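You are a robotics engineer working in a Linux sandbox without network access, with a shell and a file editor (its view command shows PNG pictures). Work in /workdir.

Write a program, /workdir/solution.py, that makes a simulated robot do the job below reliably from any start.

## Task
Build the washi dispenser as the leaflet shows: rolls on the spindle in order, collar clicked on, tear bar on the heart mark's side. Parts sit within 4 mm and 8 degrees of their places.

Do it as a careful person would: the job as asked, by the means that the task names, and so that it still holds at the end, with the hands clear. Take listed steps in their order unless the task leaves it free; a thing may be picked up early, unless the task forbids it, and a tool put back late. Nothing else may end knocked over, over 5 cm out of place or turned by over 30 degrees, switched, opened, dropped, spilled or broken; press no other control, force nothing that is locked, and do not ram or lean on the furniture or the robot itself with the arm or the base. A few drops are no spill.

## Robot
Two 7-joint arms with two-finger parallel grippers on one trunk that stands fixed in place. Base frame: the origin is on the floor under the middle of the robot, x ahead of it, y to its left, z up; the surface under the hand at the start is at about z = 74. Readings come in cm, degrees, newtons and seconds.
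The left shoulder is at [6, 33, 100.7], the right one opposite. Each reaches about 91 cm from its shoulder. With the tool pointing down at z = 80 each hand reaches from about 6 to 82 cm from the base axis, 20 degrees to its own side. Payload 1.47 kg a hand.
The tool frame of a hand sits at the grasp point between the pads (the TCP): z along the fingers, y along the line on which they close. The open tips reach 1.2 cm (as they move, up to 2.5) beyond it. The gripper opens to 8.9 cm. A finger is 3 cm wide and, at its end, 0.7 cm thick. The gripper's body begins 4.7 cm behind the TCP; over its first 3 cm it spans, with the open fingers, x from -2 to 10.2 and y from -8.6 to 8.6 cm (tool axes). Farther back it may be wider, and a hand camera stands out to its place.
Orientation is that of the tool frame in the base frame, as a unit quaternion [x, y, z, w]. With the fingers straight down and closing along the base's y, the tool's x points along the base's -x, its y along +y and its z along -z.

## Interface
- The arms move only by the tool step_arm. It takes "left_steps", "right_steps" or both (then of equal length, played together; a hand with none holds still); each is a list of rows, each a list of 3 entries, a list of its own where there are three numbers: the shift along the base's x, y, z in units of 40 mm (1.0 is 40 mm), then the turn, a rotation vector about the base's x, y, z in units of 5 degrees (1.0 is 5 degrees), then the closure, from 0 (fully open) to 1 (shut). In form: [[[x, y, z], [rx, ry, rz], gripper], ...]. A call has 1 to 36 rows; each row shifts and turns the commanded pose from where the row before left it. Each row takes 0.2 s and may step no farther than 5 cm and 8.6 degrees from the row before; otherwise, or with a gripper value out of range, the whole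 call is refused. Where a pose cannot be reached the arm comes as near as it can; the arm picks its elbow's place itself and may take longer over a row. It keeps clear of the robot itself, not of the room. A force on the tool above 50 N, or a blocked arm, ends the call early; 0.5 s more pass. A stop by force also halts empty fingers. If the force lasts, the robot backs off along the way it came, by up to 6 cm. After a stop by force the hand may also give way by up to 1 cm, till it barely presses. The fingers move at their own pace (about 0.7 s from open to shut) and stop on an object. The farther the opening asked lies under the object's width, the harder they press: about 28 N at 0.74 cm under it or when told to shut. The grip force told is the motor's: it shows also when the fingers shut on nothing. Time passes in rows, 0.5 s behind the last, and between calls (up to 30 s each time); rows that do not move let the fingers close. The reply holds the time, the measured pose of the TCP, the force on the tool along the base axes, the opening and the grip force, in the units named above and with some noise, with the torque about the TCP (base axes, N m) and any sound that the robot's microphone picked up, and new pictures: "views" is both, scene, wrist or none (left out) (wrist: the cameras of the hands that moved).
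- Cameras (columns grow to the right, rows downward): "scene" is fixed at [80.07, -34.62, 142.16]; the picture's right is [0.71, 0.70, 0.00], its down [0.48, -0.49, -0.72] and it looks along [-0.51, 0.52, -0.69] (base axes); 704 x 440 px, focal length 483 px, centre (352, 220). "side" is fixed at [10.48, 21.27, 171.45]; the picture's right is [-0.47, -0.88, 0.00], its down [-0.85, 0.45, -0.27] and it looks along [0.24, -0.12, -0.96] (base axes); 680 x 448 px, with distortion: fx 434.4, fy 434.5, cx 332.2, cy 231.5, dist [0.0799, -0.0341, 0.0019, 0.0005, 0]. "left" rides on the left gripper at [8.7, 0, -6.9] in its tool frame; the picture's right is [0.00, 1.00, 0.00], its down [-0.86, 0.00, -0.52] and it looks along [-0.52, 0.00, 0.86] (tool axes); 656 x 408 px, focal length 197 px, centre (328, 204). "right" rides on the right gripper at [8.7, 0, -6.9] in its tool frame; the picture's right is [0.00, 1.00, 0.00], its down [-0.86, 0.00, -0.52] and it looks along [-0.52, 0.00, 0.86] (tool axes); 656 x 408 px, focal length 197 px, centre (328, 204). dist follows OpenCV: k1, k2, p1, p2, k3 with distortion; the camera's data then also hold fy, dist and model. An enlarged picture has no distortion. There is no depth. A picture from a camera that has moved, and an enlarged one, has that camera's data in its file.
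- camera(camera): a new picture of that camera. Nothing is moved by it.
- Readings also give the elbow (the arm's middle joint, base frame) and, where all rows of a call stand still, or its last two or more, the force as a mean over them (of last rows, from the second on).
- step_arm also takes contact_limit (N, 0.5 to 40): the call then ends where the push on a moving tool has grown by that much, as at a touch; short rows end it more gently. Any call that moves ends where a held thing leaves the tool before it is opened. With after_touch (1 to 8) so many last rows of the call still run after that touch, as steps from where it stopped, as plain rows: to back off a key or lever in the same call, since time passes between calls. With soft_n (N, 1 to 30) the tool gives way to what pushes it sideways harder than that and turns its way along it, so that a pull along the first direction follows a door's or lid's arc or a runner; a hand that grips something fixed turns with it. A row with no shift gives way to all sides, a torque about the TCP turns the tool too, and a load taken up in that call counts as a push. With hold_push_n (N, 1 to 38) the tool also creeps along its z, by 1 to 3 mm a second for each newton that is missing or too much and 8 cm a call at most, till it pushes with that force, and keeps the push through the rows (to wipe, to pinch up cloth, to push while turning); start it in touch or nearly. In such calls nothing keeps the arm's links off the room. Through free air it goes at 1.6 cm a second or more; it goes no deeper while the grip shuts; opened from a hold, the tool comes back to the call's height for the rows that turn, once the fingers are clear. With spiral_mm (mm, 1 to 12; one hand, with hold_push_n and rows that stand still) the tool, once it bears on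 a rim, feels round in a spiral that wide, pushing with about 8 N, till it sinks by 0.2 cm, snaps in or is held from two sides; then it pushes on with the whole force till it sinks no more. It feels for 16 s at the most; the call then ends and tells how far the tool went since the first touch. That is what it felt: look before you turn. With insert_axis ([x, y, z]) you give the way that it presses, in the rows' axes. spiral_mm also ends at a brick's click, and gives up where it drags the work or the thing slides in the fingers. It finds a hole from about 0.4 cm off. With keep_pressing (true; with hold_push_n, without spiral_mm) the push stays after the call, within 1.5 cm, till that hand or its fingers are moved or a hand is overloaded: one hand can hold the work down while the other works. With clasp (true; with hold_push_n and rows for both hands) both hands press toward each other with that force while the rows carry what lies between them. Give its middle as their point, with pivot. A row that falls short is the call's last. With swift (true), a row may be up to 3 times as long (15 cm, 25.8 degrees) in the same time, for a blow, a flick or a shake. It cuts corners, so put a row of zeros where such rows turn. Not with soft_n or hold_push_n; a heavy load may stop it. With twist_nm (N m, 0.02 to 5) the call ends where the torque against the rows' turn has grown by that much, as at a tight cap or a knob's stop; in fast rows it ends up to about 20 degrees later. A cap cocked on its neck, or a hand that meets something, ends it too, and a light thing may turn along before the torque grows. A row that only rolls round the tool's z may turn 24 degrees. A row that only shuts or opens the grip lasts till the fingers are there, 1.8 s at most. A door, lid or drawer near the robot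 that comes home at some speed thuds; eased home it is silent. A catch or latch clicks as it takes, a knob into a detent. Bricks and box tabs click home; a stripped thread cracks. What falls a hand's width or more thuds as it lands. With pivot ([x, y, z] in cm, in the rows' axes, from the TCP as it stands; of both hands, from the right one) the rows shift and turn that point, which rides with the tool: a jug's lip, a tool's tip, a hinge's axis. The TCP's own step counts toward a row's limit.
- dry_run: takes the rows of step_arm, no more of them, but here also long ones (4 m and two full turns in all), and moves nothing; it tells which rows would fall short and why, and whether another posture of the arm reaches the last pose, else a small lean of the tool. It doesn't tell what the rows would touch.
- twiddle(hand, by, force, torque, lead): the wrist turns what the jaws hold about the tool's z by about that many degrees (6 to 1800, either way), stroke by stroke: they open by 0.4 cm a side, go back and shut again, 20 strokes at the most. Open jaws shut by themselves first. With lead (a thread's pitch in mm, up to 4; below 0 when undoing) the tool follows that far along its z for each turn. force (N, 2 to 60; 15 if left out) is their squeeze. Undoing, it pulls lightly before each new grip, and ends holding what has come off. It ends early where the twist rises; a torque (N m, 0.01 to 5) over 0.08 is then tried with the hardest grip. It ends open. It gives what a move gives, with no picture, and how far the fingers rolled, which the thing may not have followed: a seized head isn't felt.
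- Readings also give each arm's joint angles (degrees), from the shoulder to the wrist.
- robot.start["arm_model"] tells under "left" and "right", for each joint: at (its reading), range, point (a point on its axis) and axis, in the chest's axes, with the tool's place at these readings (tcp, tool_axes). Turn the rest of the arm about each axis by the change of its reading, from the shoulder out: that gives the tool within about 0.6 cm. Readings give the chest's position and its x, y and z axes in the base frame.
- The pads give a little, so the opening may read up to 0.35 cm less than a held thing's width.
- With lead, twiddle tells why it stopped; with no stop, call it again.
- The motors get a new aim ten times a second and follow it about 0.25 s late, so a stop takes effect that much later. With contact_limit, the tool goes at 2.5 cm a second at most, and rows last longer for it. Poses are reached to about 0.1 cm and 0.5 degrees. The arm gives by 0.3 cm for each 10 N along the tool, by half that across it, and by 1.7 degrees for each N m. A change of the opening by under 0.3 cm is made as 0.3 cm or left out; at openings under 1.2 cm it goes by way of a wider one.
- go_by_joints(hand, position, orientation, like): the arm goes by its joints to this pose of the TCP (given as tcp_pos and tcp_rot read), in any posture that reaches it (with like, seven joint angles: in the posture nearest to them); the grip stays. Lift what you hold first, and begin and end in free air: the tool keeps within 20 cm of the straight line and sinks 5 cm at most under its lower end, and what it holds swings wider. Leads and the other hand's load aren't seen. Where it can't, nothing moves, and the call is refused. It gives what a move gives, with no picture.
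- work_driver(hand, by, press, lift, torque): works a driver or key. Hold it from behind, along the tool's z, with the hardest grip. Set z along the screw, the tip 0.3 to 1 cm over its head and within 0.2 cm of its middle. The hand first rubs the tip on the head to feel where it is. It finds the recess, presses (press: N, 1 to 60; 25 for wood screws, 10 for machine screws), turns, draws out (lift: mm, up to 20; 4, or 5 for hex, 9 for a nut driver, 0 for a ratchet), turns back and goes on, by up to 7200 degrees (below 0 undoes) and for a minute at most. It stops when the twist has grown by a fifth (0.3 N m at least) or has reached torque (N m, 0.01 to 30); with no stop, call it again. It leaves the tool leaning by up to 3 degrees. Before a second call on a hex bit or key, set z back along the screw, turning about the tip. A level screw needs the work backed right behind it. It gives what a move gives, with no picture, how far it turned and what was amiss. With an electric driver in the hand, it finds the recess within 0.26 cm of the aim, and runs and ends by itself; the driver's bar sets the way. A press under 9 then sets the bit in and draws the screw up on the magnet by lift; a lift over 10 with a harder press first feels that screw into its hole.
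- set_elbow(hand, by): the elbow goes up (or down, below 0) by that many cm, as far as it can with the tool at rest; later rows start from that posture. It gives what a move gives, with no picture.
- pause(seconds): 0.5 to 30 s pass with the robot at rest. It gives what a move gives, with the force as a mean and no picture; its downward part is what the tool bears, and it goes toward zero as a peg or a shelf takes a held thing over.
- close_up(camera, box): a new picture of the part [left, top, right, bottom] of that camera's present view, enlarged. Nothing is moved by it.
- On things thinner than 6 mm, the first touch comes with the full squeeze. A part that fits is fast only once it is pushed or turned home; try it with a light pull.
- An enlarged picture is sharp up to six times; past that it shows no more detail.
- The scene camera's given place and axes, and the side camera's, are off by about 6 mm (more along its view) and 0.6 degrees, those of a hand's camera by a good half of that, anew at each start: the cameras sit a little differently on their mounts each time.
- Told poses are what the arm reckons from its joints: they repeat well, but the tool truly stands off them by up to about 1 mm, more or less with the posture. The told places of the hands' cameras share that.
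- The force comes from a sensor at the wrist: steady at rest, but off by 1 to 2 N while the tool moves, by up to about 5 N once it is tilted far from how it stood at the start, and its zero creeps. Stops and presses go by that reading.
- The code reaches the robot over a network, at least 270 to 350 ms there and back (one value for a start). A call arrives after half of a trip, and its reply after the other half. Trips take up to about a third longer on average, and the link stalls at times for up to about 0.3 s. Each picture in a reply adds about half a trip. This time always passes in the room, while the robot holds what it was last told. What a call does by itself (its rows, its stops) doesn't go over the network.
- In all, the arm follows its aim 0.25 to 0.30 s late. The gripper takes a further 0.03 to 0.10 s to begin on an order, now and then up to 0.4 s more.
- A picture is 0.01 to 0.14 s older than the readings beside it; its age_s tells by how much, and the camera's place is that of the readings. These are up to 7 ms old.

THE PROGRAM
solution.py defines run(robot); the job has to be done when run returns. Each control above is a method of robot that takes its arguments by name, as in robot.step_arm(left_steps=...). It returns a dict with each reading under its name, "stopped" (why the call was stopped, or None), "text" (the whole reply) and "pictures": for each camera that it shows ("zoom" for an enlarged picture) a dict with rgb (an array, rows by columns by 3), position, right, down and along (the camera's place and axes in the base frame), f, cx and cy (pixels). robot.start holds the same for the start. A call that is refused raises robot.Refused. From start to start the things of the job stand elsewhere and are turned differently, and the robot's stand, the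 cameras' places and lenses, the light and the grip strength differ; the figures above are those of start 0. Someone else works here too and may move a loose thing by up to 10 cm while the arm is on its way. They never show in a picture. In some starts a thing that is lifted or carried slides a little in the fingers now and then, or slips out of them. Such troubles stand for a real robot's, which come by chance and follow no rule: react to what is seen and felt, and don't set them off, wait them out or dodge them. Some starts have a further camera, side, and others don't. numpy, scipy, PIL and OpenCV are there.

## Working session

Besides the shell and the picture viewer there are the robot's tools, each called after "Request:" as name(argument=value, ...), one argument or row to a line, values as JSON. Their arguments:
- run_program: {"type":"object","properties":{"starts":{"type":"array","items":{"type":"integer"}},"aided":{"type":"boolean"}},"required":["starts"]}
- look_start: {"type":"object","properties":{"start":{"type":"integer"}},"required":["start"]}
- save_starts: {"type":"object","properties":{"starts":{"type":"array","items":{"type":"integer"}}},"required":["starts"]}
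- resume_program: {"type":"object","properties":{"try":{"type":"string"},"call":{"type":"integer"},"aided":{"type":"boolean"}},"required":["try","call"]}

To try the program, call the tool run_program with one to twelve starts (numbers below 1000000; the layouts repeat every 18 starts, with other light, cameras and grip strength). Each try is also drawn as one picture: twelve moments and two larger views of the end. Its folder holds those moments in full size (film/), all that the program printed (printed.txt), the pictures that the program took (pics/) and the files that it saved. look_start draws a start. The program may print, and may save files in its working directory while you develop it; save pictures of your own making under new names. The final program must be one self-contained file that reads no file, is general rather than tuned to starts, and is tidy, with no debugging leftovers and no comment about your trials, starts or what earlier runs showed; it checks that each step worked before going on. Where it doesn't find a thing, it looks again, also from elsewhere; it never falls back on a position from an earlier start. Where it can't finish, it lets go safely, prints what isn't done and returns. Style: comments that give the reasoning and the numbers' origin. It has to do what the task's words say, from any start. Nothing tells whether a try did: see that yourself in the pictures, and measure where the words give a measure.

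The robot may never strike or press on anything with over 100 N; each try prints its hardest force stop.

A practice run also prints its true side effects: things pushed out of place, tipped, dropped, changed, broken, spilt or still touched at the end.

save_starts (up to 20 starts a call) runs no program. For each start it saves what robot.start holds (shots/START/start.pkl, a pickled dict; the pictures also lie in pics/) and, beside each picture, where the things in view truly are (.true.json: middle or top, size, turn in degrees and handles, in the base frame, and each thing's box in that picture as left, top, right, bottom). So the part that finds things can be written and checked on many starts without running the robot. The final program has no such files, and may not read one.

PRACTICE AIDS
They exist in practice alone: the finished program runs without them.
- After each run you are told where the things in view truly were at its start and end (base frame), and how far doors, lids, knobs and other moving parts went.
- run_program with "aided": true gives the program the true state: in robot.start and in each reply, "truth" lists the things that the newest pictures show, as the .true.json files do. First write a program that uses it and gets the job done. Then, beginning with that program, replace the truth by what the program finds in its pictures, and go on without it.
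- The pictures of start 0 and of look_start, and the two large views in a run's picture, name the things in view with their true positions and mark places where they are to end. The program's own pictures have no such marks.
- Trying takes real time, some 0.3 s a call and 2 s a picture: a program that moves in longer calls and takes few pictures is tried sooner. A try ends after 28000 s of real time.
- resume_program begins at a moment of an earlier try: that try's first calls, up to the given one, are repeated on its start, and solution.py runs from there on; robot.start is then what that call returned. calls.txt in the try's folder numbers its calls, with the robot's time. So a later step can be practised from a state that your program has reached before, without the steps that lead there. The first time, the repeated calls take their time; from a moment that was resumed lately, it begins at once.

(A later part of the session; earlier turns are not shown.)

```bash
cd /workdir && cat src/70_job.py
```

```text
# ------------------------------------------------------------------ planning

class Joint:
    """Where a part goes: its place in a host, into which it is lowered from straight above.

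    It first meets the host at mouth above its place and is measured at hover above it. It may be let go
    up to slide above its place, and is pressed home with push newtons.
    """

    def __init__(self, part, host, place, mouth, hover, slide=0.0, push=8.0):
        self.part, self.host, self.place = part, host, place
        self.mouth, self.hover, self.slide, self.push = mouth, hover, slide, push

    @property
    def pose(self):
        return self.host.pose @ self.place

    def error(self):
        """How far the part is beside its place, above it, and turned from it."""
        goal = self.part.kind.nearest(self.part.pose, self.pose)
        off = self.part.pose[:3, 3] - goal[:3, 3]
        return np.hypot(off[0], off[1]), off[2], apart(self.part.pose, goal)[1]

    def made(self):
        """The task allows 4 mm and 8 degrees. A roll that hangs on the barrel is pushed down by what follows."""
        beside, above, turned = self.error()
        return beside < 0.33 and turned < 6 and -0.4 < above < (self.mouth - 1.2 if self.part.kind is ROLLS else 0.33)


def crowding(shapes, scenery):
    """A cost for coming near things: none from 1.5 cm on, and out of the question under 1 mm."""
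    gaps = np.array([gap(shapes, [thing], 1.5) for thing in scenery])
    return np.inf if gaps.min() < 0.1 else (0.4 / gaps - 0.4 / 1.5).sum()


def backed(T, by):
    return T @ pose(-by * Z)


def loosened(width):
    """The opening that lets a part go. Under 1.2 cm the gripper would first open wider of itself."""
    return max(width + 0.8, 1.3)


def sweep(T, width, opening):
    """The room that a hand takes up as it comes open and closes, or as it opens and leaves."""
    return hand_at(T, width) + hand_at(T, opening) + hand_at(backed(T, 2.5), opening)


# Where a part may pass from hand to hand: over the half of the board that has no holders, in the board's frame.
MEETING_SPOTS = list(itertools.product((-7, 3), (-17, -4), (10, 16, 23)))


class Planner(Survey):
    """Chooses hands, grasps and viewpoints."""

    def __init__(self, robot):
        super().__init__(robot)
        self.tried = []         # hands and tool poses used in the present step, so that another try differs

    def staleness(self, arm, T):
        return sum(arm is who and apart(T, there)[0] < 3 and apart(T, there)[1] < 25 for who, there in self.tried)

    def plan_place(self, arm, joint, hold, width, joints=None):
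        """The best way to bring a part that is held like this to its place: (cost, joints, tool pose, height)."""
        part, scenery = joint.part, self.scenery(joint.part)

        def candidate(spin):
            seat = joint.pose @ spin @ inv(hold)
            yield np.inf if seat[2, 2] > -0.3 else 0
            # The first rolls are let go above their places: the spindle's pin would meet the palm.
            for height in span(0, joint.slide, 0.3):
                T = shifted(seat, height * Z)
                if gap(hand_at(T, width)[1:], scenery) > 0.45:
                    break
            costs = height / 4 + self.staleness(arm, T)
            costs += crowding(hand_at(T, loosened(width)) + hand_at(backed(T, 3), loosened(width)), scenery)
            yield costs
            q, cost = arm.kin.posture(shifted(seat, joint.hover * Z), (T, backed(T, 5)))
            yield cost
            yield 0 if joints is None else 0.2 * np.abs(q - joints).max()
            yield 0 if self.room(arm, q, scenery, self.other(arm).rest, width) > 0.5 else np.inf
            return costs + cost, q, T, height

        return cheapest(candidate(spin) for spin in part.kind.spins) or (np.inf, None, None, None)

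    def plan_handover(self, giver, joint, hold, width):
        """The best way to pass a part that is held like this to the other hand, such that it can be built in.

        Returns the cost, the giver's joints, the taker's joints, its grasp and the part's likeness for that.
        """
        part, taker, scenery, giving = joint.part, self.other(giver), self.scenery(joint.part), inv(hold)
        in_the_way = sweep(giving, width, loosened(width))

        @functools.lru_cache(None)
        def placing(grasp):
            return self.plan_place(taker, joint, inv(grasp.tool), grasp.width)[0]

        def meeting(taking, spot, yaw):
            # The hands form a V, each on its own side, low over the board in case the part should fall.
            cost = spot[2] / 5 + abs(yaw) / 40
            yield cost
            a, b = giving[:3, 2], taking[:3, 2]
            across = turn(yaw * Z) @ unit(taker.kin.points[0] - giver.kin.points[0])
            T = pose(carry(self.board.pose, spot), Rotation.align_vectors([-Z, across], [a + b, a - b])[0].as_matrix())
            yield self.staleness(giver, T @ giving)
            yield 0 if gap([(part.shape, T)] + hand_at(T @ giving, width) + hand_at(T @ taking, OPEN), scenery) > 2.5 else np.inf
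            q_giver, giver_cost = giver.kin.posture(T @ giving, [backed(T @ giving, 5)])
            yield giver_cost
            q_taker, taker_cost = taker.kin.posture(backed(T @ taking, 8), [T @ taking])
            yield taker_cost
            yield 0 if min(self.room(giver, q_giver, scenery, q_taker, width),
                           self.room(taker, q_taker, scenery, q_giver)) > 1 else np.inf
            return cost + giver_cost + taker_cost, q_giver, q_taker

        def candidate(grasp, likeness):
            taking = likeness @ grasp.tool
            spread = angle(giving[:3, 2], taking[:3, 2])
            cost = grasp.cost + abs(spread - 80) / 30 if 45 < spread < 150 else np.inf
            yield cost
            tight = crowding(sweep(taking, grasp.width, grasp.width + 1.8), in_the_way)
            yield tight
            yield placing(grasp)
            yield 2.5       # a meeting costs more than that, so one is planned only for a grasp that can still win
            best = cheapest(meeting(taking, spot, yaw) for spot in MEETING_SPOTS for yaw in (0, -35, 35))
            yield best[0] - 2.5 if best else np.inf
            return cost + tight + placing(grasp) + best[0], *best[1:], grasp, likeness

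        return (cheapest(candidate(*case) for case in itertools.product(part.kind.grasps, part.kind.likenesses))
                or (np.inf, None, None, None, None))

    def plan_pick(self, joint):
        """The best way to take a part up such that it can be built in: (arm, joints, grasp, likeness, opening)."""
        part, scenery, turns = joint.part, self.scenery(joint.part), joint.part.kind.likenesses

        @functools.lru_cache(None)
        def onward(plan, arm, grasp):
            return plan(arm, joint, inv(grasp.tool), grasp.width)[:2]

        @functools.lru_cache(None)
        def tightness(grasp, k):
            T = part.pose @ turns[k] @ grasp.tool
            return min((crowding(sweep(T, grasp.width, opening), scenery) + 1.2 / (opening - grasp.width), opening)
                       for opening in (grasp.width + 1.8, loosened(grasp.width)))

        def candidate(arm, grasp, k):
            T = part.pose @ turns[k] @ grasp.tool
            yield grasp.cost + (1 + T[2, 2] if T[2, 2] < -0.3 else np.inf)
            yield self.staleness(arm, T)
            cost, opening = tightness(grasp, k)
            yield cost
            q, cost = arm.kin.posture(backed(T, 6), (T, shifted(T, 6 * Z)))
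            yield cost
            yield 0 if self.room(arm, q, self.scenery(), self.other(arm).rest, OPEN) > 0.6 else np.inf
            cost, there = onward(self.plan_place, arm, grasp)
            if there is None:
                yield 15        # passing the part to the other hand is the last resort
                cost, there = onward(self.plan_handover, arm, grasp)
                cost /= 10
            yield cost
            yield 0.1 * np.abs(there - q).max()
            return arm, q, grasp, turns[k], opening

        return cheapest(candidate(*case) for case in itertools.product(self.arms, part.kind.grasps, range(len(turns))))

    def plan_drag(self, part, width):
        """The best way to draw a part into the open under the fingertips: (arm, joints, tool pose, shift)."""
        scenery, middle = self.scenery(part), carry(part.pose, part.shape.middle)
        top = next(z for z in np.arange(7, 0, -0.05) if part.shape.distance(carry(inv(part.pose), [middle + z * Z]))[0] < 0.05)
        things = self.scenery(part, self.board, *self.surroundings)

        @functools.lru_cache(None)
        def path(azimuth, length):
            by = length * turn(azimuth * Z) @ X
            gaps = [gap([(part.shape, shifted(part.pose, share * by + 0.15 * Z))], things, 4) for share in span(0, 1, 0.1)]
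            # It ends well on the board, but is not to be drawn up onto it.
            on_board = [(np.abs(carry(inv(self.board.pose), point)[:2]) < BOARD.wire.max(0)[:2] - margin).all()
                        for point, margin in ((middle, 0), (middle + by, 3))]
            if on_board[0] != on_board[1] or carry(inv(self.board.pose), middle + by)[0] < TABLE_FRONT + 6:
                return np.inf
            return length / 4 + 2 * (4 - gaps[-1]) + 10 * max(0, min(gaps[0], 0.3) - min(gaps))

        def candidate(arm, azimuth, length, yaw):
            by, T = length * turn(azimuth * Z) @ X, pose(middle + (top + tip(width)) * Z, turn(yaw * Z) @ DOWN)
            yield path(azimuth, length) + 3 * self.staleness(arm, shifted(T, by))
            yield crowding([shape for share in span(0, 1, 0.25) for shape in hand_at(shifted(T, share * by + 0.2 * Z), width)], things)
            q, cost = arm.kin.posture(backed(T, 6), (T, shifted(T, by)))
            yield cost
            yield 0 if self.room(arm, q, scenery, self.other(arm).rest, OPEN) > 0.6 else np.inf
            return arm, q, T, by

        return cheapest(candidate(*case) for case in itertools.product(self.arms, range(0, 360, 20), (4, 7, 10, 14),
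                                                                       range(0, 360, 45)))

    def post_observer(self, arm, joint, tools):
        """Bring the other hand's camera to where it sees the joint across this hand's line of sight."""
        observer, part = self.other(arm), joint.part
        held = tools[0] @ arm.hold
        target = (carry(held, part.shape.middle) + joint.pose[:3, 3]) / 2
        own = heading(carry(tools[0], CAMERA_AT) - target)
        scenery, holder = self.scenery(), [shape for T in tools for shape in arm.shapes(T)]
        screens = self.screens_of() + arm.shapes(tools[0])

        def candidate(azimuth, elevation, distance, aim):
            yield 2 * (1 - abs(np.sin(np.radians(azimuth - own)))) + elevation / 40 + distance / 20 + abs(aim) / 50
            T = observer.vantage(target, azimuth, elevation, distance, aim)
            eye, hand = carry(T, CAMERA_AT), hand_at(T, OPEN)
            for shape, at in ((part.shape, held), (joint.host.shape, joint.host.pose)):
                points = carry(at, shape.outline(carry(inv(at), eye))[::4, :3])
                seen = in_sight(points, eye, [screen for screen in screens if screen[0] is not shape] + hand[:1])
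                yield 3 * (1 - seen.mean())
            yield 0 if gap(hand, scenery + holder) > 2.5 else np.inf
            q, cost = observer.kin.posture(T)
            yield cost
            yield 0.2 * np.abs(q - observer.joints).max() if self.room(observer, q, scenery, arm.joints) > 2 else np.inf
            yield 0 if self.route(observer, q, scenery) else np.inf
            return q

        q = cheapest(candidate(*case) for case in itertools.product(range(0, 360, 20), (25, 40, 55), (25, 33), (0, 14)))
        if q is None:
            self.make_way(arm)
            return []
        return [observer] if self.go(observer, q, False) else []


# ------------------------------------------------------------------ the job

SEEN = 0.35     # the score from which a shape counts as seen where it was expected


class Job(Planner):
    def __init__(self, robot):
        super().__init__(robot)
        self.taken_at = None    # the joints and the tool's pose of the last pick
        self.built = []         # the joints made
        self.pressed_in_vain = False

    # -------------------------------------------------- measuring a joint

    def picture(self, arm, joint):
        near = carry(joint.host.pose, joint.host.shape.wire)
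        near = near[np.linalg.norm(near - joint.pose[:3, 3], axis=1) < 11]
        return self.look(arm, np.vstack([near, carry(joint.part.pose, joint.part.shape.wire)]), 0.8)

    def part_fit(self, part, wide=1.0):
        for arm in self.arms:
            if arm.load is part:
                # A roll takes up about half of what the fingers close beyond its width, the pads the rest.
                shape = ROLL.squeezed(0.5 - arm.width / (4 * ROLL_R)) if part.kind is ROLLS else part.shape
                # Between the pads a part can slide and pivot, but only in their plane.
                return Fit(shape, part.pose, [0.4 * wide, 0.1, 0.4 * wide, 1, 4 * wide, 1], arm.tool[:3, :3],
                           carry(arm.tool, (tip(arm.width) - 0.8) * Z))
        return part.kind.fit(part.shape, part.pose, 0.25 * wide, 2 * wide)

    def sight(self, joint, views, wide=1.0):
        """Measure the part and its host against each other, from the same pictures; returns both fits."""
        part, host = joint.part, joint.host
        # The spindle can wobble in the stand; the other hosts lie level.
        turns = [1.5, 1.5, 0.01] if host is self.spindle else [0.3, 0.3, wide]

        def fits():
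            return [self.part_fit(part, wide), Fit(host.shape, host.pose, [0.25 * wide, 0.25 * wide, 0.15] + turns)]

        screens = [self.screens_of(part), self.screens_of(part, host) + [(part.shape, part.pose)]]
        both = fits()
        for view in views:
            for fit, alone, hiding in zip(both, fits(), screens):
                if alone.settle([view], hiding).score > SEEN:
                    fit.matches += alone.matches
        for slack in (2.5, 1.6, 1.3):
            # The two arms' told poses disagree by a millimetre or two.
            adjust(both, views[1:], [0.15] * 3 + [0.25] * 3)
            screens[1][-1] = part.shape, both[0].pose
            for fit, hiding in zip(both, screens):
                fit.match(views, hiding, slack)
        return both

    def confirm(self, joint, views):
        """Whether the pictures show the part in its place."""
        part, host = self.sight(joint, views)
        if min(part.score, host.score) < SEEN:
            return False
        joint.part.pose, joint.host.pose = part.pose, host.pose
        return joint.made()

    def look_round(self, joint, azimuth):
        """Pictures of a joint from two sides."""
        views = []
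        for side in (azimuth, azimuth + 90):
< truncated lines 292-335 >
...t(before, part.pose)[0] < 1.5 and crowding(hand_at(T, opening), self.scenery(part)) < np.inf:
                break
        else:
            raise Trouble(f"the fingers have no room at the {part.name}")
        self.grip(arm, part, grasp, opening)
        self.taken_at = q, T
        arm.move(shifted(arm.tool, 2.5 * Z), 0.4, contact_limit=15)
        arm.move(shifted(arm.aim, 4 * Z))
        return arm

    def drag(self, part):
        """Draw a part out of a tight spot. The rubber tips hold it better than the board does."""
        width = 2 * BARREL_R if part.kind is ROLLS else 0.0     # a roll is pressed on its rim
        plan = self.plan_drag(part, width)
        if plan:
            arm, q, T, by = plan
            self.tried.append((arm, shifted(T, by)))
            self.make_way(arm)
            self.travel(arm, q)
            arm.open_to(width)
            arm.line(shifted(T, -1.0 * Z), 0.2, contact_limit=4)
            arm.line(shifted(arm.aim, by), 0.4, hold_push_n=7)
            arm.aim = arm.tool
            arm.line(shifted(arm.tool, 5 * Z), 0.5)
            arm.open_to(OPEN)
            part.pose = shifted(part.pose, by)

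    def hand_over(self, giver, joint):
        """Pass the held part to the other hand, which takes it the way it has to be held."""
        part, taker = joint.part, self.other(giver)
        for _ in range(3):
            _, q_giver, q_taker, grasp, likeness = self.plan_handover(giver, joint, giver.hold, giver.width)
            if q_giver is None:
                break
            giver.take(part, giver.hold @ likeness)
            self.make_way(giver)
            self.travel(giver, q_giver)
            planned = part.pose
            fit = self.part_fit(part, 1.5).settle([self.look(giver, carry(planned, part.shape.wire), 1.5)])
            if fit.score > SEEN:
                giver.take(part, inv(giver.tool) @ fit.pose)
            distance, turning = apart(planned, part.pose)
            if distance > 0.7 or turning > 7:
                continue
            self.tried.append((giver, giver.tool))
            if not self.go(taker, q_taker, False):
                continue
            fit = self.examine(taker, part, part.pose, 0.2, 1.5)[0]
            if fit.score > SEEN:
                part.pose = fit.pose
                self.grip(taker, part, grasp, grasp.width + 1.8)
                self.let_go(giver)
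                lowest = carry(part.pose, part.shape.wire)[:, 2].min()
                self.taken_at = q_taker, shifted(taker.tool, (BOARD_Z - lowest) * Z)
                self.make_way(taker)
                return taker
        self.put_back(giver)
        raise Trouble(f"the {part.name} can't be built in as it was held")

    def bring(self, arm, joint):
        """Carry the held part over its place and measure both there.

        Returns the tool's pose for letting go, the part's height then, and the hands whose cameras look on.
        """
        part, misses = joint.part, 0
        for _ in range(5):
            cost, q, T, height = self.plan_place(arm, joint, arm.hold, arm.width, arm.joints)
            if q is None:
                raise Trouble(f"the {part.name} has shifted too far in the fingers")
            self.travel(arm, q)
            eyes = [arm] + self.post_observer(arm, joint, (arm.tool, T, backed(T, 5)))
            held, host = self.sight(joint, [self.picture(eye, joint) for eye in eyes], 1 + misses)
            if held.score > SEEN:
                arm.take(part, inv(arm.tool) @ held.pose)
            if min(held.score, host.score) < SEEN:
                self.tried.append((arm, T))
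                misses += 1
                if misses < 3:
                    continue
                if host.score < SEEN and joint.host in self.parts:
                    joint.host.lose()
                elif held.score < SEEN:
                    self.put_back(arm)
                break
            joint.host.pose = host.pose
            goal = shifted(part.kind.nearest(part.pose, joint.pose) @ inv(arm.hold), height * Z)
            distance, turning = apart(goal, T)
            if distance < 0.6 and turning < 4:
                return goal, height, eyes
        raise Trouble(f"the {part.name} and its place can't be made out")

    def lower(self, arm, joint, goal, height):
        """Down into the joint, feeling for contact; tells whether the part went in."""
        part, bias = joint.part, np.zeros(3)
        mouth = shifted(goal, (joint.mouth - height) * Z)
        for above in (0.9, 0.3):
            # The arm settles up to 1 mm off its aim, but much the same all the way down: aim off by that.
            T = shifted(mouth, above * Z)
            if not arm.line(shifted(T, bias), 0.5, contact_limit=4):
                return False
            bias += (T - arm.tool)[:3, 3] * (1, 1, 0)
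        if part.kind is ROLLS:
            # So light a grip may slip before it feels the barrel's rim, so look whether the roll has passed it.
            arm.line(shifted(mouth, bias - 0.9 * Z), 0.12, contact_limit=4)
            fit = self.part_fit(part).settle([self.look(arm, carry(part.pose, ROLL.wire), 1)], self.screens_of())
            if fit.score < SEEN or fit.pose[2, 3] > joint.pose[2, 3] + joint.mouth - 0.55:
                return False
            arm.line(shifted(goal, bias - 0.1 * Z), 0.3, contact_limit=5)
            return True
        # The arm gives by up to 0.06 cm a newton, so the aim lies that much below the seat.
        arm.line(shifted(goal, bias - 0.08 * joint.push * Z), 0.2, contact_limit=joint.push)
        if 0.25 < arm.tool[2, 3] - goal[2, 3] < joint.mouth + 0.15:
            # It stands on the rim. The joints have under 0.5 mm of play, so feel round for the opening.
            arm.rows(arm.still(3), hold_push_n=joint.push, spiral_mm=2, insert_axis=[0, 0, -1])
            arm.aim = arm.tool
        return arm.tool[2, 3] - goal[2, 3] < 0.25

    def let_go(self, arm):
        arm.load = None
        arm.open_to(loosened(arm.width))
        arm.move(backed(arm.tool, 5), 0.5, contact_limit=10)
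        arm.open_to(OPEN)

    def put_back(self, arm):
        """Set the held part down where it was taken from."""
        part, (q, T) = arm.load, self.taken_at
        self.travel(arm, q)
        arm.line(shifted(T, 3.5 * Z), 0.5, contact_limit=4)
        arm.line(T, 0.2, contact_limit=4)
        self.let_go(arm)
        part.lose()

    # -------------------------------------------------- the steps

    def insert(self, joint):
        part = joint.part
        seat = part.kind.nearest(part.pose, joint.pose)
        part.places = [shifted(seat, above * Z) for above in span(0, joint.mouth + 0.4, 1.3)] + part.places[-1:]
        arm = next((arm for arm in self.arms if arm.load is part), None) or self.pick(joint)
        if self.plan_place(arm, joint, arm.hold, arm.width)[1] is None:
            arm = self.hand_over(arm, joint)
        for _ in range(3):
            goal, height, eyes = self.bring(arm, joint)
            seat = part.kind.nearest(part.pose, joint.pose)
            if self.lower(arm, joint, goal, height):
                break
            self.tried.append((arm, goal))
            arm.move(shifted(goal, (joint.hover - height) * Z), 0.6)
        else:
            raise Trouble(f"the {part.name} doesn't go in")
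        self.let_go(arm)
        part.pose = seat
        if not self.confirm(joint, [self.picture(eye, joint) for eye in eyes]):
            raise Trouble(f"the {part.name} isn't seen in its place")
        self.make_way(arm)

    def build_in(self, joint):
        part, host = joint.part, joint.host
        if part.pose is None or host.pose is None:
            self.search([part, host])
        # After a mishap the part may be in its place all the same.
        beside, above, _ = joint.error()
        near = beside < 1 and above < joint.mouth and not any(arm.load for arm in self.arms)
        if not (near and self.confirm(joint, self.look_round(joint, 45 * len(self.tried)))):
            self.insert(joint)
        if part is self.collar:
            self.click_collar()
        if host is not self.stand:
            # From here on the two are one thing.
            host.shape = LOADED if part is self.collar else host.shape.joined(part.shape, joint.place)
            self.built.append(joint)
            self.parts.remove(part)
            part.pose = None

    def click_collar(self):
        """Press on the collar with both fingertips, astride the pin: in the pads it would slip before it snaps."""
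        width = 1.7
        top = Joint(self.collar, self.spindle, pose((BARREL_END + COLLAR_H + 0.6) * Z), 0, 3.5)
        hold = inv(pose(tip(width) * Z, DOWN))
        plans = {arm: self.plan_place(arm, top, hold, width, arm.joints) for arm in self.arms}
        arm = min(plans, key=lambda arm: plans[arm][0] + apart(arm.tool, top.pose)[0] / 10)
        _, q, T, _ = plans[arm]
        if q is None:
            raise Trouble("the collar can't be reached")
        self.tried.append((arm, T))
        self.make_way(arm)
        self.travel(arm, q)
        arm.open_to(width)
        arm.move(T, 0.5, contact_limit=5)
        arm.line(shifted(T, -1.2 * Z), 0.15, contact_limit=4)
        snapped = False
        for push in (25, 30, 36):       # push fits take up to 30 N
            arm.rows(arm.still(8), hold_push_n=push)
            snapped = arm.heard("snap")
            if snapped:
                break
        arm.line(shifted(arm.aim, 6.5 * Z), 0.5)
        arm.aim = arm.tool
        snapped = snapped and not arm.heard("pop")
        arm.open_to(OPEN)
        if not snapped:
            if self.pressed_in_vain:
                self.collar.pose = self.collar.pose @ pose(R=turn(180 * X))     # then it must be upside down
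            self.pressed_in_vain = not self.pressed_in_vain
            raise Trouble("the collar hasn't clicked on")
        self.spindle.kind, self.spindle.places = LOADEDS, []

    def check_dispenser(self):
        """With the hands away: is each part that was set into the base still in its place?"""
        joints = [joint for joint in self.built if joint.host is self.base]
        whole, place, astray = self.base.shape, self.base.pose, []
        joints[2].part.pose = joints[2].pose
        views = self.look_round(joints[2], 135 + 30 * len(self.tried))
        self.tried.append((None, np.eye(4)))
        joints[2].part.pose = None
        for joint in joints:
            # Each part is measured against all the rest.
            self.base.shape = functools.reduce(lambda shape, other: shape.joined(other.part.shape, other.place),
                                               [other for other in joints if other is not joint], BASE)
            joint.part.pose = joint.pose
            if not self.confirm(joint, [copy.copy(view) for view in views]):
                astray.append(joint.part.name)
            joint.part.pose, self.base.shape, self.base.pose = None, whole, place
        if astray:
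            raise Trouble("not seen in place: " + ", ".join(astray))

    def steps(self):
        """The leaflet's steps in their order, each with its name."""
        def step(name, *joint, **options):
            return name, functools.partial(self.build_in, Joint(*joint, **options))

        spindle, base = self.spindle, self.base
        steps = [("find the kit", self.survey), step("stand the spindle up", spindle, self.stand, ON_STAND, 1.35, 3.3)]
        for k, roll in enumerate(self.rolls):
            seat = FLANGE_TOP + (k + 0.5) * ROLL_H
            steps.append(step(f"thread the {roll.name}", roll, spindle, pose(seat * Z), BARREL_END + ROLL_H / 2 - seat,
                              PIN_END + 2.6 - seat, slide=max(1.5 - seat, 0)))
        return steps + [
            step("click the collar on", self.collar, spindle, pose((BARREL_END + COLLAR_H / 2) * Z), PIN_END - BARREL_END, 5),
            ("find the heart mark", self.find_heart),
            step("set the first cheek in", self.cheeks[0], base, pose(-SLOT_Y * Y), TAB, 3.3, push=12),
            step("set the second cheek in", self.cheeks[1], base, pose(SLOT_Y * Y), TAB, 3.3, push=12),
            # As on the leaflet's plan: with the heart in front, the flange is on the left.
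            step("lay the spindle in the notches", spindle, base, pose((NOTCH_X, 0, NOTCH_Z + PIN_R), turn(90 * X)), 3.2, 4.8),
            step("set the tear bar in", self.bar, base, pose((SLIT_X, 0, SLIT_Z + BAR_H / 2), turn(90 * Z)),
                 SLIT_TOP - SLIT_Z, 3.1, push=10),
            ("check the dispenser", self.check_dispenser)]

    # -------------------------------------------------- when a step goes wrong

    def withdraw(self):
        """Take the hands away from whatever they are near, the way they came."""
        for arm in sorted(self.arms, key=lambda arm: arm.load is not None):
            arm.rows(arm.still(1))
            if gap(arm.shapes(), self.scenery() + self.other(arm).shapes()) < 2:
                part = arm.load
                if part and not arm.line(shifted(arm.tool, 5 * Z), 0.5, contact_limit=15):
                    arm.load = None
                    part.lose()
                if not arm.load:
                    arm.open_to(loosened(arm.width))
                    arm.line(backed(arm.tool, 5), 0.5, contact_limit=10)
            self.rise(arm)
            if not arm.load and arm.width < OPEN - 0.5:
                arm.open_to(OPEN)

    def recover(self):
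        """Anything loose may have been moved, so all of it is looked for anew."""
        self.withdraw()
        if self.board.pose is not None:
            stood = self.spindle.pose is not None and apart(self.spindle.pose, self.stand.pose @ ON_STAND)[0] < 1
            kept = [self.base] + [self.spindle] * int(stood and self.spindle.shape is not SPINDLE) + [arm.load for arm in self.arms]
            for part in self.parts:
                if part not in kept:
                    part.lose()
            if self.missing():
                self.search([])

    def insist(self, action):
        """Try a step till it works, eight times at most."""
        self.tried = []
        for attempt in range(8):
            try:
                if attempt:
                    self.recover()
                action()
                return True
            except Trouble as trouble:
                print(trouble)
        return False

    def clear_hands(self):
        self.withdraw()
        for arm in self.arms:
            if arm.load:
                self.put_back(arm)
        for arm in self.arms:
            self.travel(arm, arm.rest, unseen=True)


def run(robot):
    job = Job(robot)
    steps = job.steps()
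    while steps and job.insist(steps[0][1]):
        del steps[0]
    for _ in range(3):
        try:
            job.clear_hands()
            break
        except Trouble as trouble:
            print(trouble)
    print("Not done: " + "; ".join(name for name, _ in steps) if steps else "The dispenser is built.")
```

```bash
cd /workdir && sed -n 288,340p src/70_job.py
```

```text
    def look_round(self, joint, azimuth):
        """Pictures of a joint from two sides."""
        views = []
        for side in (azimuth, azimuth + 90):
            arm = self.look_from_above(self.arms, joint.pose[:3, 3], side + np.array([0, 20, -20, 180]), 50, 29)
            if arm:
                views.append(self.picture(arm, joint))
        return views

    # -------------------------------------------------- handling

    def grip(self, arm, part, grasp, opening):
        """From a few centimetres before the part, go in and close on it."""
        T = part.pose @ grasp.tool
        arm.ask(opening)
        arm.move(backed(T, 4), 0.5, contact_limit=6)
        if grasp.by_edges:
            # So thin a part leaves no room for an error in height: feel for what it lies on.
            arm.move(backed(T, 0.5), 0.5, contact_limit=6)
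            arm.line(backed(T, -0.5), 0.05, contact_limit=3)
        else:
            arm.move(T, 0.5, contact_limit=6)
        arm.open_to(grasp.width - grasp.squeeze)
        if not arm.grips(grasp.width):
            raise Trouble(f"the fingers closed to {arm.width:.1f} cm on the {part.name}")
        # Closing has drawn the part to the middle between the pads.
        hold = inv(arm.tool) @ part.pose
        arm.take(part, shifted(hold, (inv(grasp.tool) - hold)[1, 3] * Y))

    def pick(self, joint):
        """Take the part up. It is looked at again from just above, in case it has been moved."""
        part = joint.part
        for _ in range(3):
            plan = self.plan_pick(joint)
            if plan is None:
                self.drag(part)
                raise Trouble(f"the fingers had no room at the {part.name}")
            arm, q, grasp, likeness, opening = plan
            before = part.pose = part.pose @ likeness
            self.make_way(arm)
            self.travel(arm, q)
            fit, view = self.examine(arm, part, before)
            self.tried.append((arm, before @ grasp.tool))
            if fit.score < part.kind.sure or (part.kind is ROLLS and self.roll_at(view, fit.pose) is not part):
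                raise Trouble(f"the {part.name} is no longer where it was")
            part.pose = self.grounded(part, fit.pose, view.eye)
            T = part.pose @ grasp.tool
            if apart(before, part.pose)[0] < 1.5 and crowding(hand_at(T, opening), self.scenery(part)) < np.inf:
                break
        else:
            raise Trouble(f"the fingers have no room at the {part.name}")
        self.grip(arm, part, grasp, opening)
        self.taken_at = q, T
```

```bash
cd /workdir && cat src/60_survey.py
```

```text
# ------------------------------------------------------------------ finding the kit

BASES = Kind(BASE, stances(BASE_H, UPRIGHT, range(0, 180, 4)), [], turns=(np.eye(3), turn(180 * Z)), sure=0.6)

# Where the camera goes to look for parts, on the board: its middle, then round it for what was hidden or strayed.
LOOKOUTS = [(2, -2), (8, 18), (8, -20), (-14, -14), (-14, 16), (22, 0), (0, -36), (0, 36)]


class Survey(Workplace):
    """The workplace with the kit in it."""

    def __init__(self, robot):
        super().__init__(robot)
        self.board, self.stand, self.leaflet = Thing("board", BOARD), Thing("stand", STAND), Thing("leaflet", LEAFLET)
        self.holders = [Thing("holder", shape) for shape in HOLDERS]
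        self.neighbours = [Thing("neighbour", shape) for shape in NEIGHBOURS]
        self.base, self.spindle = Part("base", BASES), Part("spindle", SPINDLES)
        self.rolls = [Part(f"{colour} roll", ROLLS) for colour in ROLL_COLOURS]
        self.collar, self.bar = Part("collar", COLLARS), Part("tear bar", BARS)
        self.cheeks = [Part(f"{which} cheek", CHEEKS) for which in ("first", "second")]
        # The parts that are on their own, those first that are surest to be told from all else.
        self.parts = [self.base, *self.cheeks, self.bar, *self.rolls, self.collar, self.spindle]
        self.things += [self.board, self.stand, self.leaflet, *self.holders, *self.neighbours, *self.parts]

    def find_board(self):
        """Roughly, from the pictures given at the start, or else from new ones."""
        def views():
            for arm in self.arms[::-1]:
                yield View(self.robot.start["pictures"][arm.side], arm.mount, self.screens(arm))
            for y in (0, -20, 20):
                arm = self.look_from_above(self.arms, np.array([42, y, BOARD_Z]), range(0, 360, 45), 80, 45)
                if arm:
                    yield View(self.robot.camera(camera=arm.side)["pictures"][arm.side], arm.mount, self.screens(arm))

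        for view in views():
            board, base = (best_fit([Fit(shape, T, [1, 1, 0.5, 0.5, 0.5, 4])
                                     for _, T in propose(view, shape, lying, (22, 72, -30, 30), 4, step)], [view])
                           for shape, lying, step in ((BOARD, stances(0, UPRIGHT, range(0, 360, 4)), 1.2),
                                                      (BASE, BASES.stances, 0.7)))
            if board.score > 0.55 and base.score > BASES.sure:
                self.set_board(board.pose)
                self.base.pose = level(base.pose, BOARD_Z + BASE_H)
                # The leaflet stands some way behind the board and about square to it.
                leaflet = best_fit([Fit(LEAFLET, board.pose @ pose((x, 0, -1), turn(a * Z)), [2, 4, 0.1, 0.1, 0.1, 4])
                                    for x in (19, 23) for a in (-9, 0, 9)], [view])
                self.leaflet.pose = (level(leaflet.pose, TABLE_Z) if leaflet.score > 0.5
                                     else self.board.pose @ pose((19, 0, -1)))
                return
        raise Trouble("the kit's board and base are not to be seen")

    def set_board(self, T):
        for thing in [self.board, self.walls] + self.holders + self.neighbours:
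            thing.pose = level(T, BOARD_Z)
        self.stand.pose = self.board.pose @ STAND_ON_BOARD
        for part, holder in zip(self.cheeks + [self.bar], RACK_SLOTS + [BAR_REST]):
            part.places = [self.board.pose @ holder]

    def calibrate(self, arm):
        """Find how the camera sits on the hand: only the true mount puts the base in one place from all sides."""
        views, matches = [], []
        for azimuth, elevation in ((0, 75), (75, 60), (150, 70), (-150, 60), (-75, 70)):
            if self.look_from_above([arm], self.base.pose[:3, 3], (azimuth, azimuth - 20, azimuth + 20), elevation, 28):
                view = self.look(arm, carry(self.base.pose, BASE.wire), 1.3)
                fit = Fit(BASE, self.base.pose, [0.8, 0.8, 0.6, 0.7, 0.7, 1.5]).settle([view])
                if fit.score > BASES.sure:
                    views.append(view)
                    matches += fit.matches
        if len(views) < 3:
            raise Trouble(f"the {arm.side} camera saw too little of the base")
        # The doubts: the base lies level on the board; told poses are good to 0.4 mm and mounts to 5 mm.
        fit = Fit(BASE, self.base.pose, [1, 1, 0.1, 0.1, 0.1, 3])
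        fit.matches = matches
        arm.mount = arm.mount @ adjust([fit], views, [0.04] * 3 + [0.05] * 3, 0.5)
        self.base.pose = level(fit.pose, BOARD_Z + BASE_H)

    def measure_board(self):
        """Again, now with calibrated cameras."""
        arm = self.look_from_above(self.arms, carry(self.board.pose, (*LOOKOUTS[0], 0)), range(0, 360, 45), 85, 42)
        if arm:
            view = self.look(arm, carry(self.board.pose, block((4, 0, 0), (24, 30, 0))))
            board = Fit(BOARD, self.board.pose, [0.6, 0.6, 0.3, 0.3, 0.3, 1])
            board.settle([view], self.screens_of(self.stand, *self.holders))
            if board.score > 0.5:
                self.set_board(board.pose)
            leaflet = Fit(LEAFLET, self.leaflet.pose, [0.8, 0.8, 0.1, 0.1, 0.1, 1.5]).settle([view])
            if leaflet.score > 0.5:
                self.leaflet.pose = level(leaflet.pose, TABLE_Z)

    def find_heart(self):
        """Turn the base's frame so that the heart, a red mark amid one long side, is on its -x side."""
        for elevation in (50, 50, 65, 65):
            side = carry(self.base.pose, [(-5.2, y, z) for y in span(-2, 2, 0.1) for z in span(-1.7, -0.3, 0.1)])
            azimuths = heading(-self.base.pose[:3, 0]) + np.array([0, -25, 25, -45, 45])
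            arm = self.look_from_above(self.arms, side.mean(0), azimuths, elevation, 28)
            if arm:
                view = self.look(arm, side, 3)
                colours = view.colours(side[view.shows(side, self.screens_of(self.base))]) + 1
                redness = np.log(colours[:, 0] / colours[:, 1])
                if len(colours) and (redness > np.median(redness) + 0.3).sum() > 15:
                    return
            self.base.pose = self.base.pose @ BASES.turns[1]
        raise Trouble("the heart mark is not to be seen")

    def screens_of(self, *parts):
        """The things that can hide these parts. What they rest on, and room that is only kept free, can't."""
        return self.scenery(*parts, self.board, *self.surroundings, *self.neighbours)

    def examine(self, arm, part, guess, shift=0.4, tilt=4):
        """Take a close look where the part may be; returns its fit and the view."""
        view = self.look(arm, carry(guess, part.shape.wire), 1.5)
        guesses = [guess]
        if part.kind in (ROLLS, COLLARS):
            # A disc's face looks much the same when it is tipped as far the other way from the line of sight.
            sight = unit(view.eye - guess[:3, 3])
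            face = 0.7 * np.sign(guess[:3, 2] @ sight) * guess[:3, 2]
            flip = swing(face, 2 * (face @ sight) * sight - face)
            guesses.append(pose(guess[:3, 3] + face - flip @ face, flip @ guess[:3, :3]))
            tilt *= 2
        return best_fit([part.kind.fit(part.shape, T, shift, tilt) for T in guesses], [view], self.screens_of(part)), view

    def grounded(self, part, T, eye):
        """One picture tells depth poorly, so slide the part along the line of sight till it rests on something."""
        ray = unit(T[:3, 3] - eye)
        holders = {CHEEKS: RACK_SLOTS, BARS: [BAR_REST]}.get(part.kind, [])
        for holder in holders + [STAND_ON_BOARD @ ON_STAND] * (part is self.spindle):
            holder = part.kind.nearest(T, self.board.pose @ holder)
            slid = shifted(T, ray * (holder[2, 3] - T[2, 3]) / ray[2])
            if apart(T, holder)[0] < 2 and apart(slid, holder)[0] < 1 and apart(slid, holder)[1] < 9:
                return slid
        floors = [(TABLE, np.eye(4)), (BOARD, self.board.pose)]
        for thing in (self.base, self.stand, *self.holders):
            if thing is not part and thing.pose is not None:
                below = np.r_[carry(inv(thing.pose), T[:3, 3])[:2], thing.shape.wire[:, 2].min() + 0.5]
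                floors += [(thing.shape, thing.pose)] * int(thing.shape.distance(below[None])[0] < 0)
        for step in span(-1, 1.6, 0.02):
            points = carry(shifted(T, step * ray), part.shape.wire)
            if min(shape.distance(carry(inv(F), points)).min() for shape, F in floors) < 0:
                return shifted(T, step * ray) if step > -1 else T
        return T

    def recognise(self, arm, part, guess):
        """The pose of a part of this kind at the guess, or None if the picture shows none; and the view."""
        def worth(fit):
            # A shape that is mostly hidden fits any straight edge.
            shown = fit.count / len(view.trace(fit.shape, fit.pose)[0])
            return fit.score * min(1, 2 * shown) * min(1, view.tinted(fit.shape, fit.pose, screens) / 0.7)

        (fit, view), screens = self.examine(arm, part, guess), self.screens_of(part)
        if 0.15 < worth(fit) < part.kind.sure + 0.1 and part is not self.base:
            # What has fallen may lean on something.
            leanings = [pose(guess[:3, 3], turn(28 * turn(a * Z) @ X) @ guess[:3, :3]) for a in range(0, 360, 60)]
            fit = max(fit, *(part.kind.fit(part.shape, T, 0.7, 8).settle([view], screens) for T in leanings), key=worth)
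        if worth(fit) < part.kind.sure:
            return None, view
        T = level(fit.pose, BOARD_Z + BASE_H) if part is self.base else self.grounded(part, fit.pose, view.eye)
        # Nothing floats, and what shows on the leaflet is a drawing.
        found, leaflet = [(part.shape, T)], [(LEAFLET, self.leaflet.pose)]
        return T if gap(found, self.scenery(part, self.leaflet)) < 1.2 and gap(found, leaflet) > -0.8 else None, view

    def roll_at(self, view, T):
        """Which roll this is, if any: the colour of its face beside that of its white core, so the light cancels out."""
        face = np.sign(T[:3, 2] @ (view.eye - T[:3, 3])) * ROLL_H / 2
        core, tape = (carry(T, radius * ring(1, 0, 0.1)[:, :3] + face * Z) for radius in (1.625, 1.9))
        seen = view.shows(core) & view.shows(tape)
        if not seen.any():
            return None
        colour = np.median(view.colours(tape[seen]) / (view.colours(core[seen]) + 1), axis=0)
        off = np.log(np.array([*ROLL_COLOURS.values(), (1, 1, 1)]) / (colour + 0.01))
        # A sheen changes the brightness far more than the hue.
        return [*self.rolls, None][np.linalg.norm(np.c_[np.diff(off), 0.3 * off[:, 1]], axis=1).argmin()]

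    def identify(self, arm, part, guess, refuted=()):
        """If a missing part of this kind is at the guess, note where, and return it. Of like shapes, colour decides."""
        if part is self.base:
            guess = BASES.nearest(part.last, guess)
        T, view = self.recognise(arm, part, guess)
        if T is None:
            return None
        if part.kind is ROLLS:
            part = self.roll_at(view, T)
        elif part.kind is LOADEDS and end_brightness(view, T, -3.2) < end_brightness(view, T, 3):
            T = T @ pose(R=turn(180 * X))       # the pink roll is next to the flange, the black one to the collar
        taken = [(twin.kind, twin.pose) for twin in self.parts if twin.pose is not None] + list(refuted)
        if part not in self.missing() or any(kind is part.kind and apart(T, there)[0] < 0.8 for kind, there in taken):
            return None
        part.pose = T
        return part

    def verify(self, part, eye):
        """A shape can fit other things' edges by chance, but hardly from two sides: look again from another one."""
        middle, points = carry(part.pose, part.shape.middle), carry(part.pose, part.shape.wire[::5])
        guess, screens, eyes = part.pose, self.scenery(part, self.board, *self.surroundings), [eye]
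        rays = {azimuth: turn(azimuth * Z) @ turn(-55 * Y) @ X for azimuth in range(0, 360, 30)}
        seen = {azimuth: in_sight(points, middle + 29 * ray, screens).mean() for azimuth, ray in rays.items()}
        for share in (0.9, 0.6):
            azimuths = [azimuth for azimuth, ray in rays.items() if seen[azimuth] >= share * max(seen.values())
                        and all(angle(ray, used - middle) > 25 for used in eyes)]
            arm = self.look_from_above(self.arms, middle, azimuths, 55, 29)
            if arm:
                part.pose, view = self.recognise(arm, part, guess)
                if part.pose is not None:
                    return
                eyes.append(view.eye)

    def missing(self):
        return [part for part in self.parts if part.pose is None]

    def proposals(self, kind, tiles):
        """Where parts of this kind may lie, best first; a tile is a view and the spot that it shows."""
        known, found = self.screens_of(), []
        for view, (x, y, _) in tiles:
            for score, T in propose(view, kind.shape, kind.stances, (x - 12, x + 12, y - 16, y + 16), 8, known=known):
                # What would be inside a known thing can only lie on top of it, and that is rare.
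                for lift, odds in ((0, 1), (2.4, 0.7)):
                    guess = shifted(T, lift * unit(view.eye - T[:3, 3]))
                    if all(gap([(kind.shape, guess)], [thing]) > -0.45 for thing in known):
                        found.append((score * odds * (0.4 + 0.6 * view.tinted(kind.shape, guess, known)), guess))
                        break
        return distinct(found, 2)

    def scan(self, arm, centre, refuted):
        """From one lookout, try the likely places and then the likely shapes; returns the parts found in new places."""
        fresh, tiles = [], []
        for part in self.missing():
            for guess in [part.last] + part.places:
                if part.pose is None and guess is not None:
                    found = self.identify(arm, part, guess, refuted)
                    if found and (apart(found.pose, guess)[0] > 1 or apart(found.pose, guess)[1] > 12):
                        fresh.append(found)
        for kind in dict.fromkeys(part.kind for part in self.missing()):
            if not tiles:
                spots = [centre + (x, y, 0) for x in (-12, 12) for y in (-16, 16)]
                tiles = [(self.look(arm, block(spot, (14, 18, 0))), spot) for spot in spots]
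            misses = 0
            for score, guess in self.proposals(kind, tiles):
                sought = [part for part in self.missing() if part.kind is kind]
                if not sought or misses > 4 or score < 0.1:
                    break
                found = self.identify(arm, sought[0], guess, refuted)
                fresh += [found] if found else []
                misses += not found
        return fresh

    def search(self, wanted):
        """Look for the parts whose places aren't known, from more lookouts till the wanted ones are found."""
        refuted = []
        for lookout in LOOKOUTS:
            centre = carry(self.board.pose, (*lookout, 0))
            for _ in range(3):      # a false find may have kept the true one from being tried
                arm = self.look_from_above(self.arms, centre, range(0, 360, 45), 85, 42)
                if not arm:
                    break
                eye, fresh = carry(arm.tool, CAMERA_AT), {part: part.pose for part in self.scan(arm, centre, refuted)}
                for part in fresh:
                    self.verify(part, eye)
                false = [(part.kind, T) for part, T in fresh.items() if part.pose is None]
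                refuted += false
                if not false:
                    break
            if not set(wanted) & set(self.missing()):
                return
        raise Trouble("not found: " + ", ".join(part.name for part in self.missing()))

    def survey(self):
        self.find_board()
        for arm in self.arms:
            self.calibrate(arm)
        self.measure_board()
        self.search([])


def end_brightness(view, T, station):
    """How bright the roll at this station of the loaded spindle is, on the side that faces the camera."""
    toward = unit(carry(inv(T), view.eye) * (1, 1, 0))
    points = [turn(a * Z) @ toward * ROLL_R + (station + z) * Z for a in range(-40, 41, 5) for z in (-0.3, 0, 0.3)]
    return np.median(view.colours(carry(T, points)))
```

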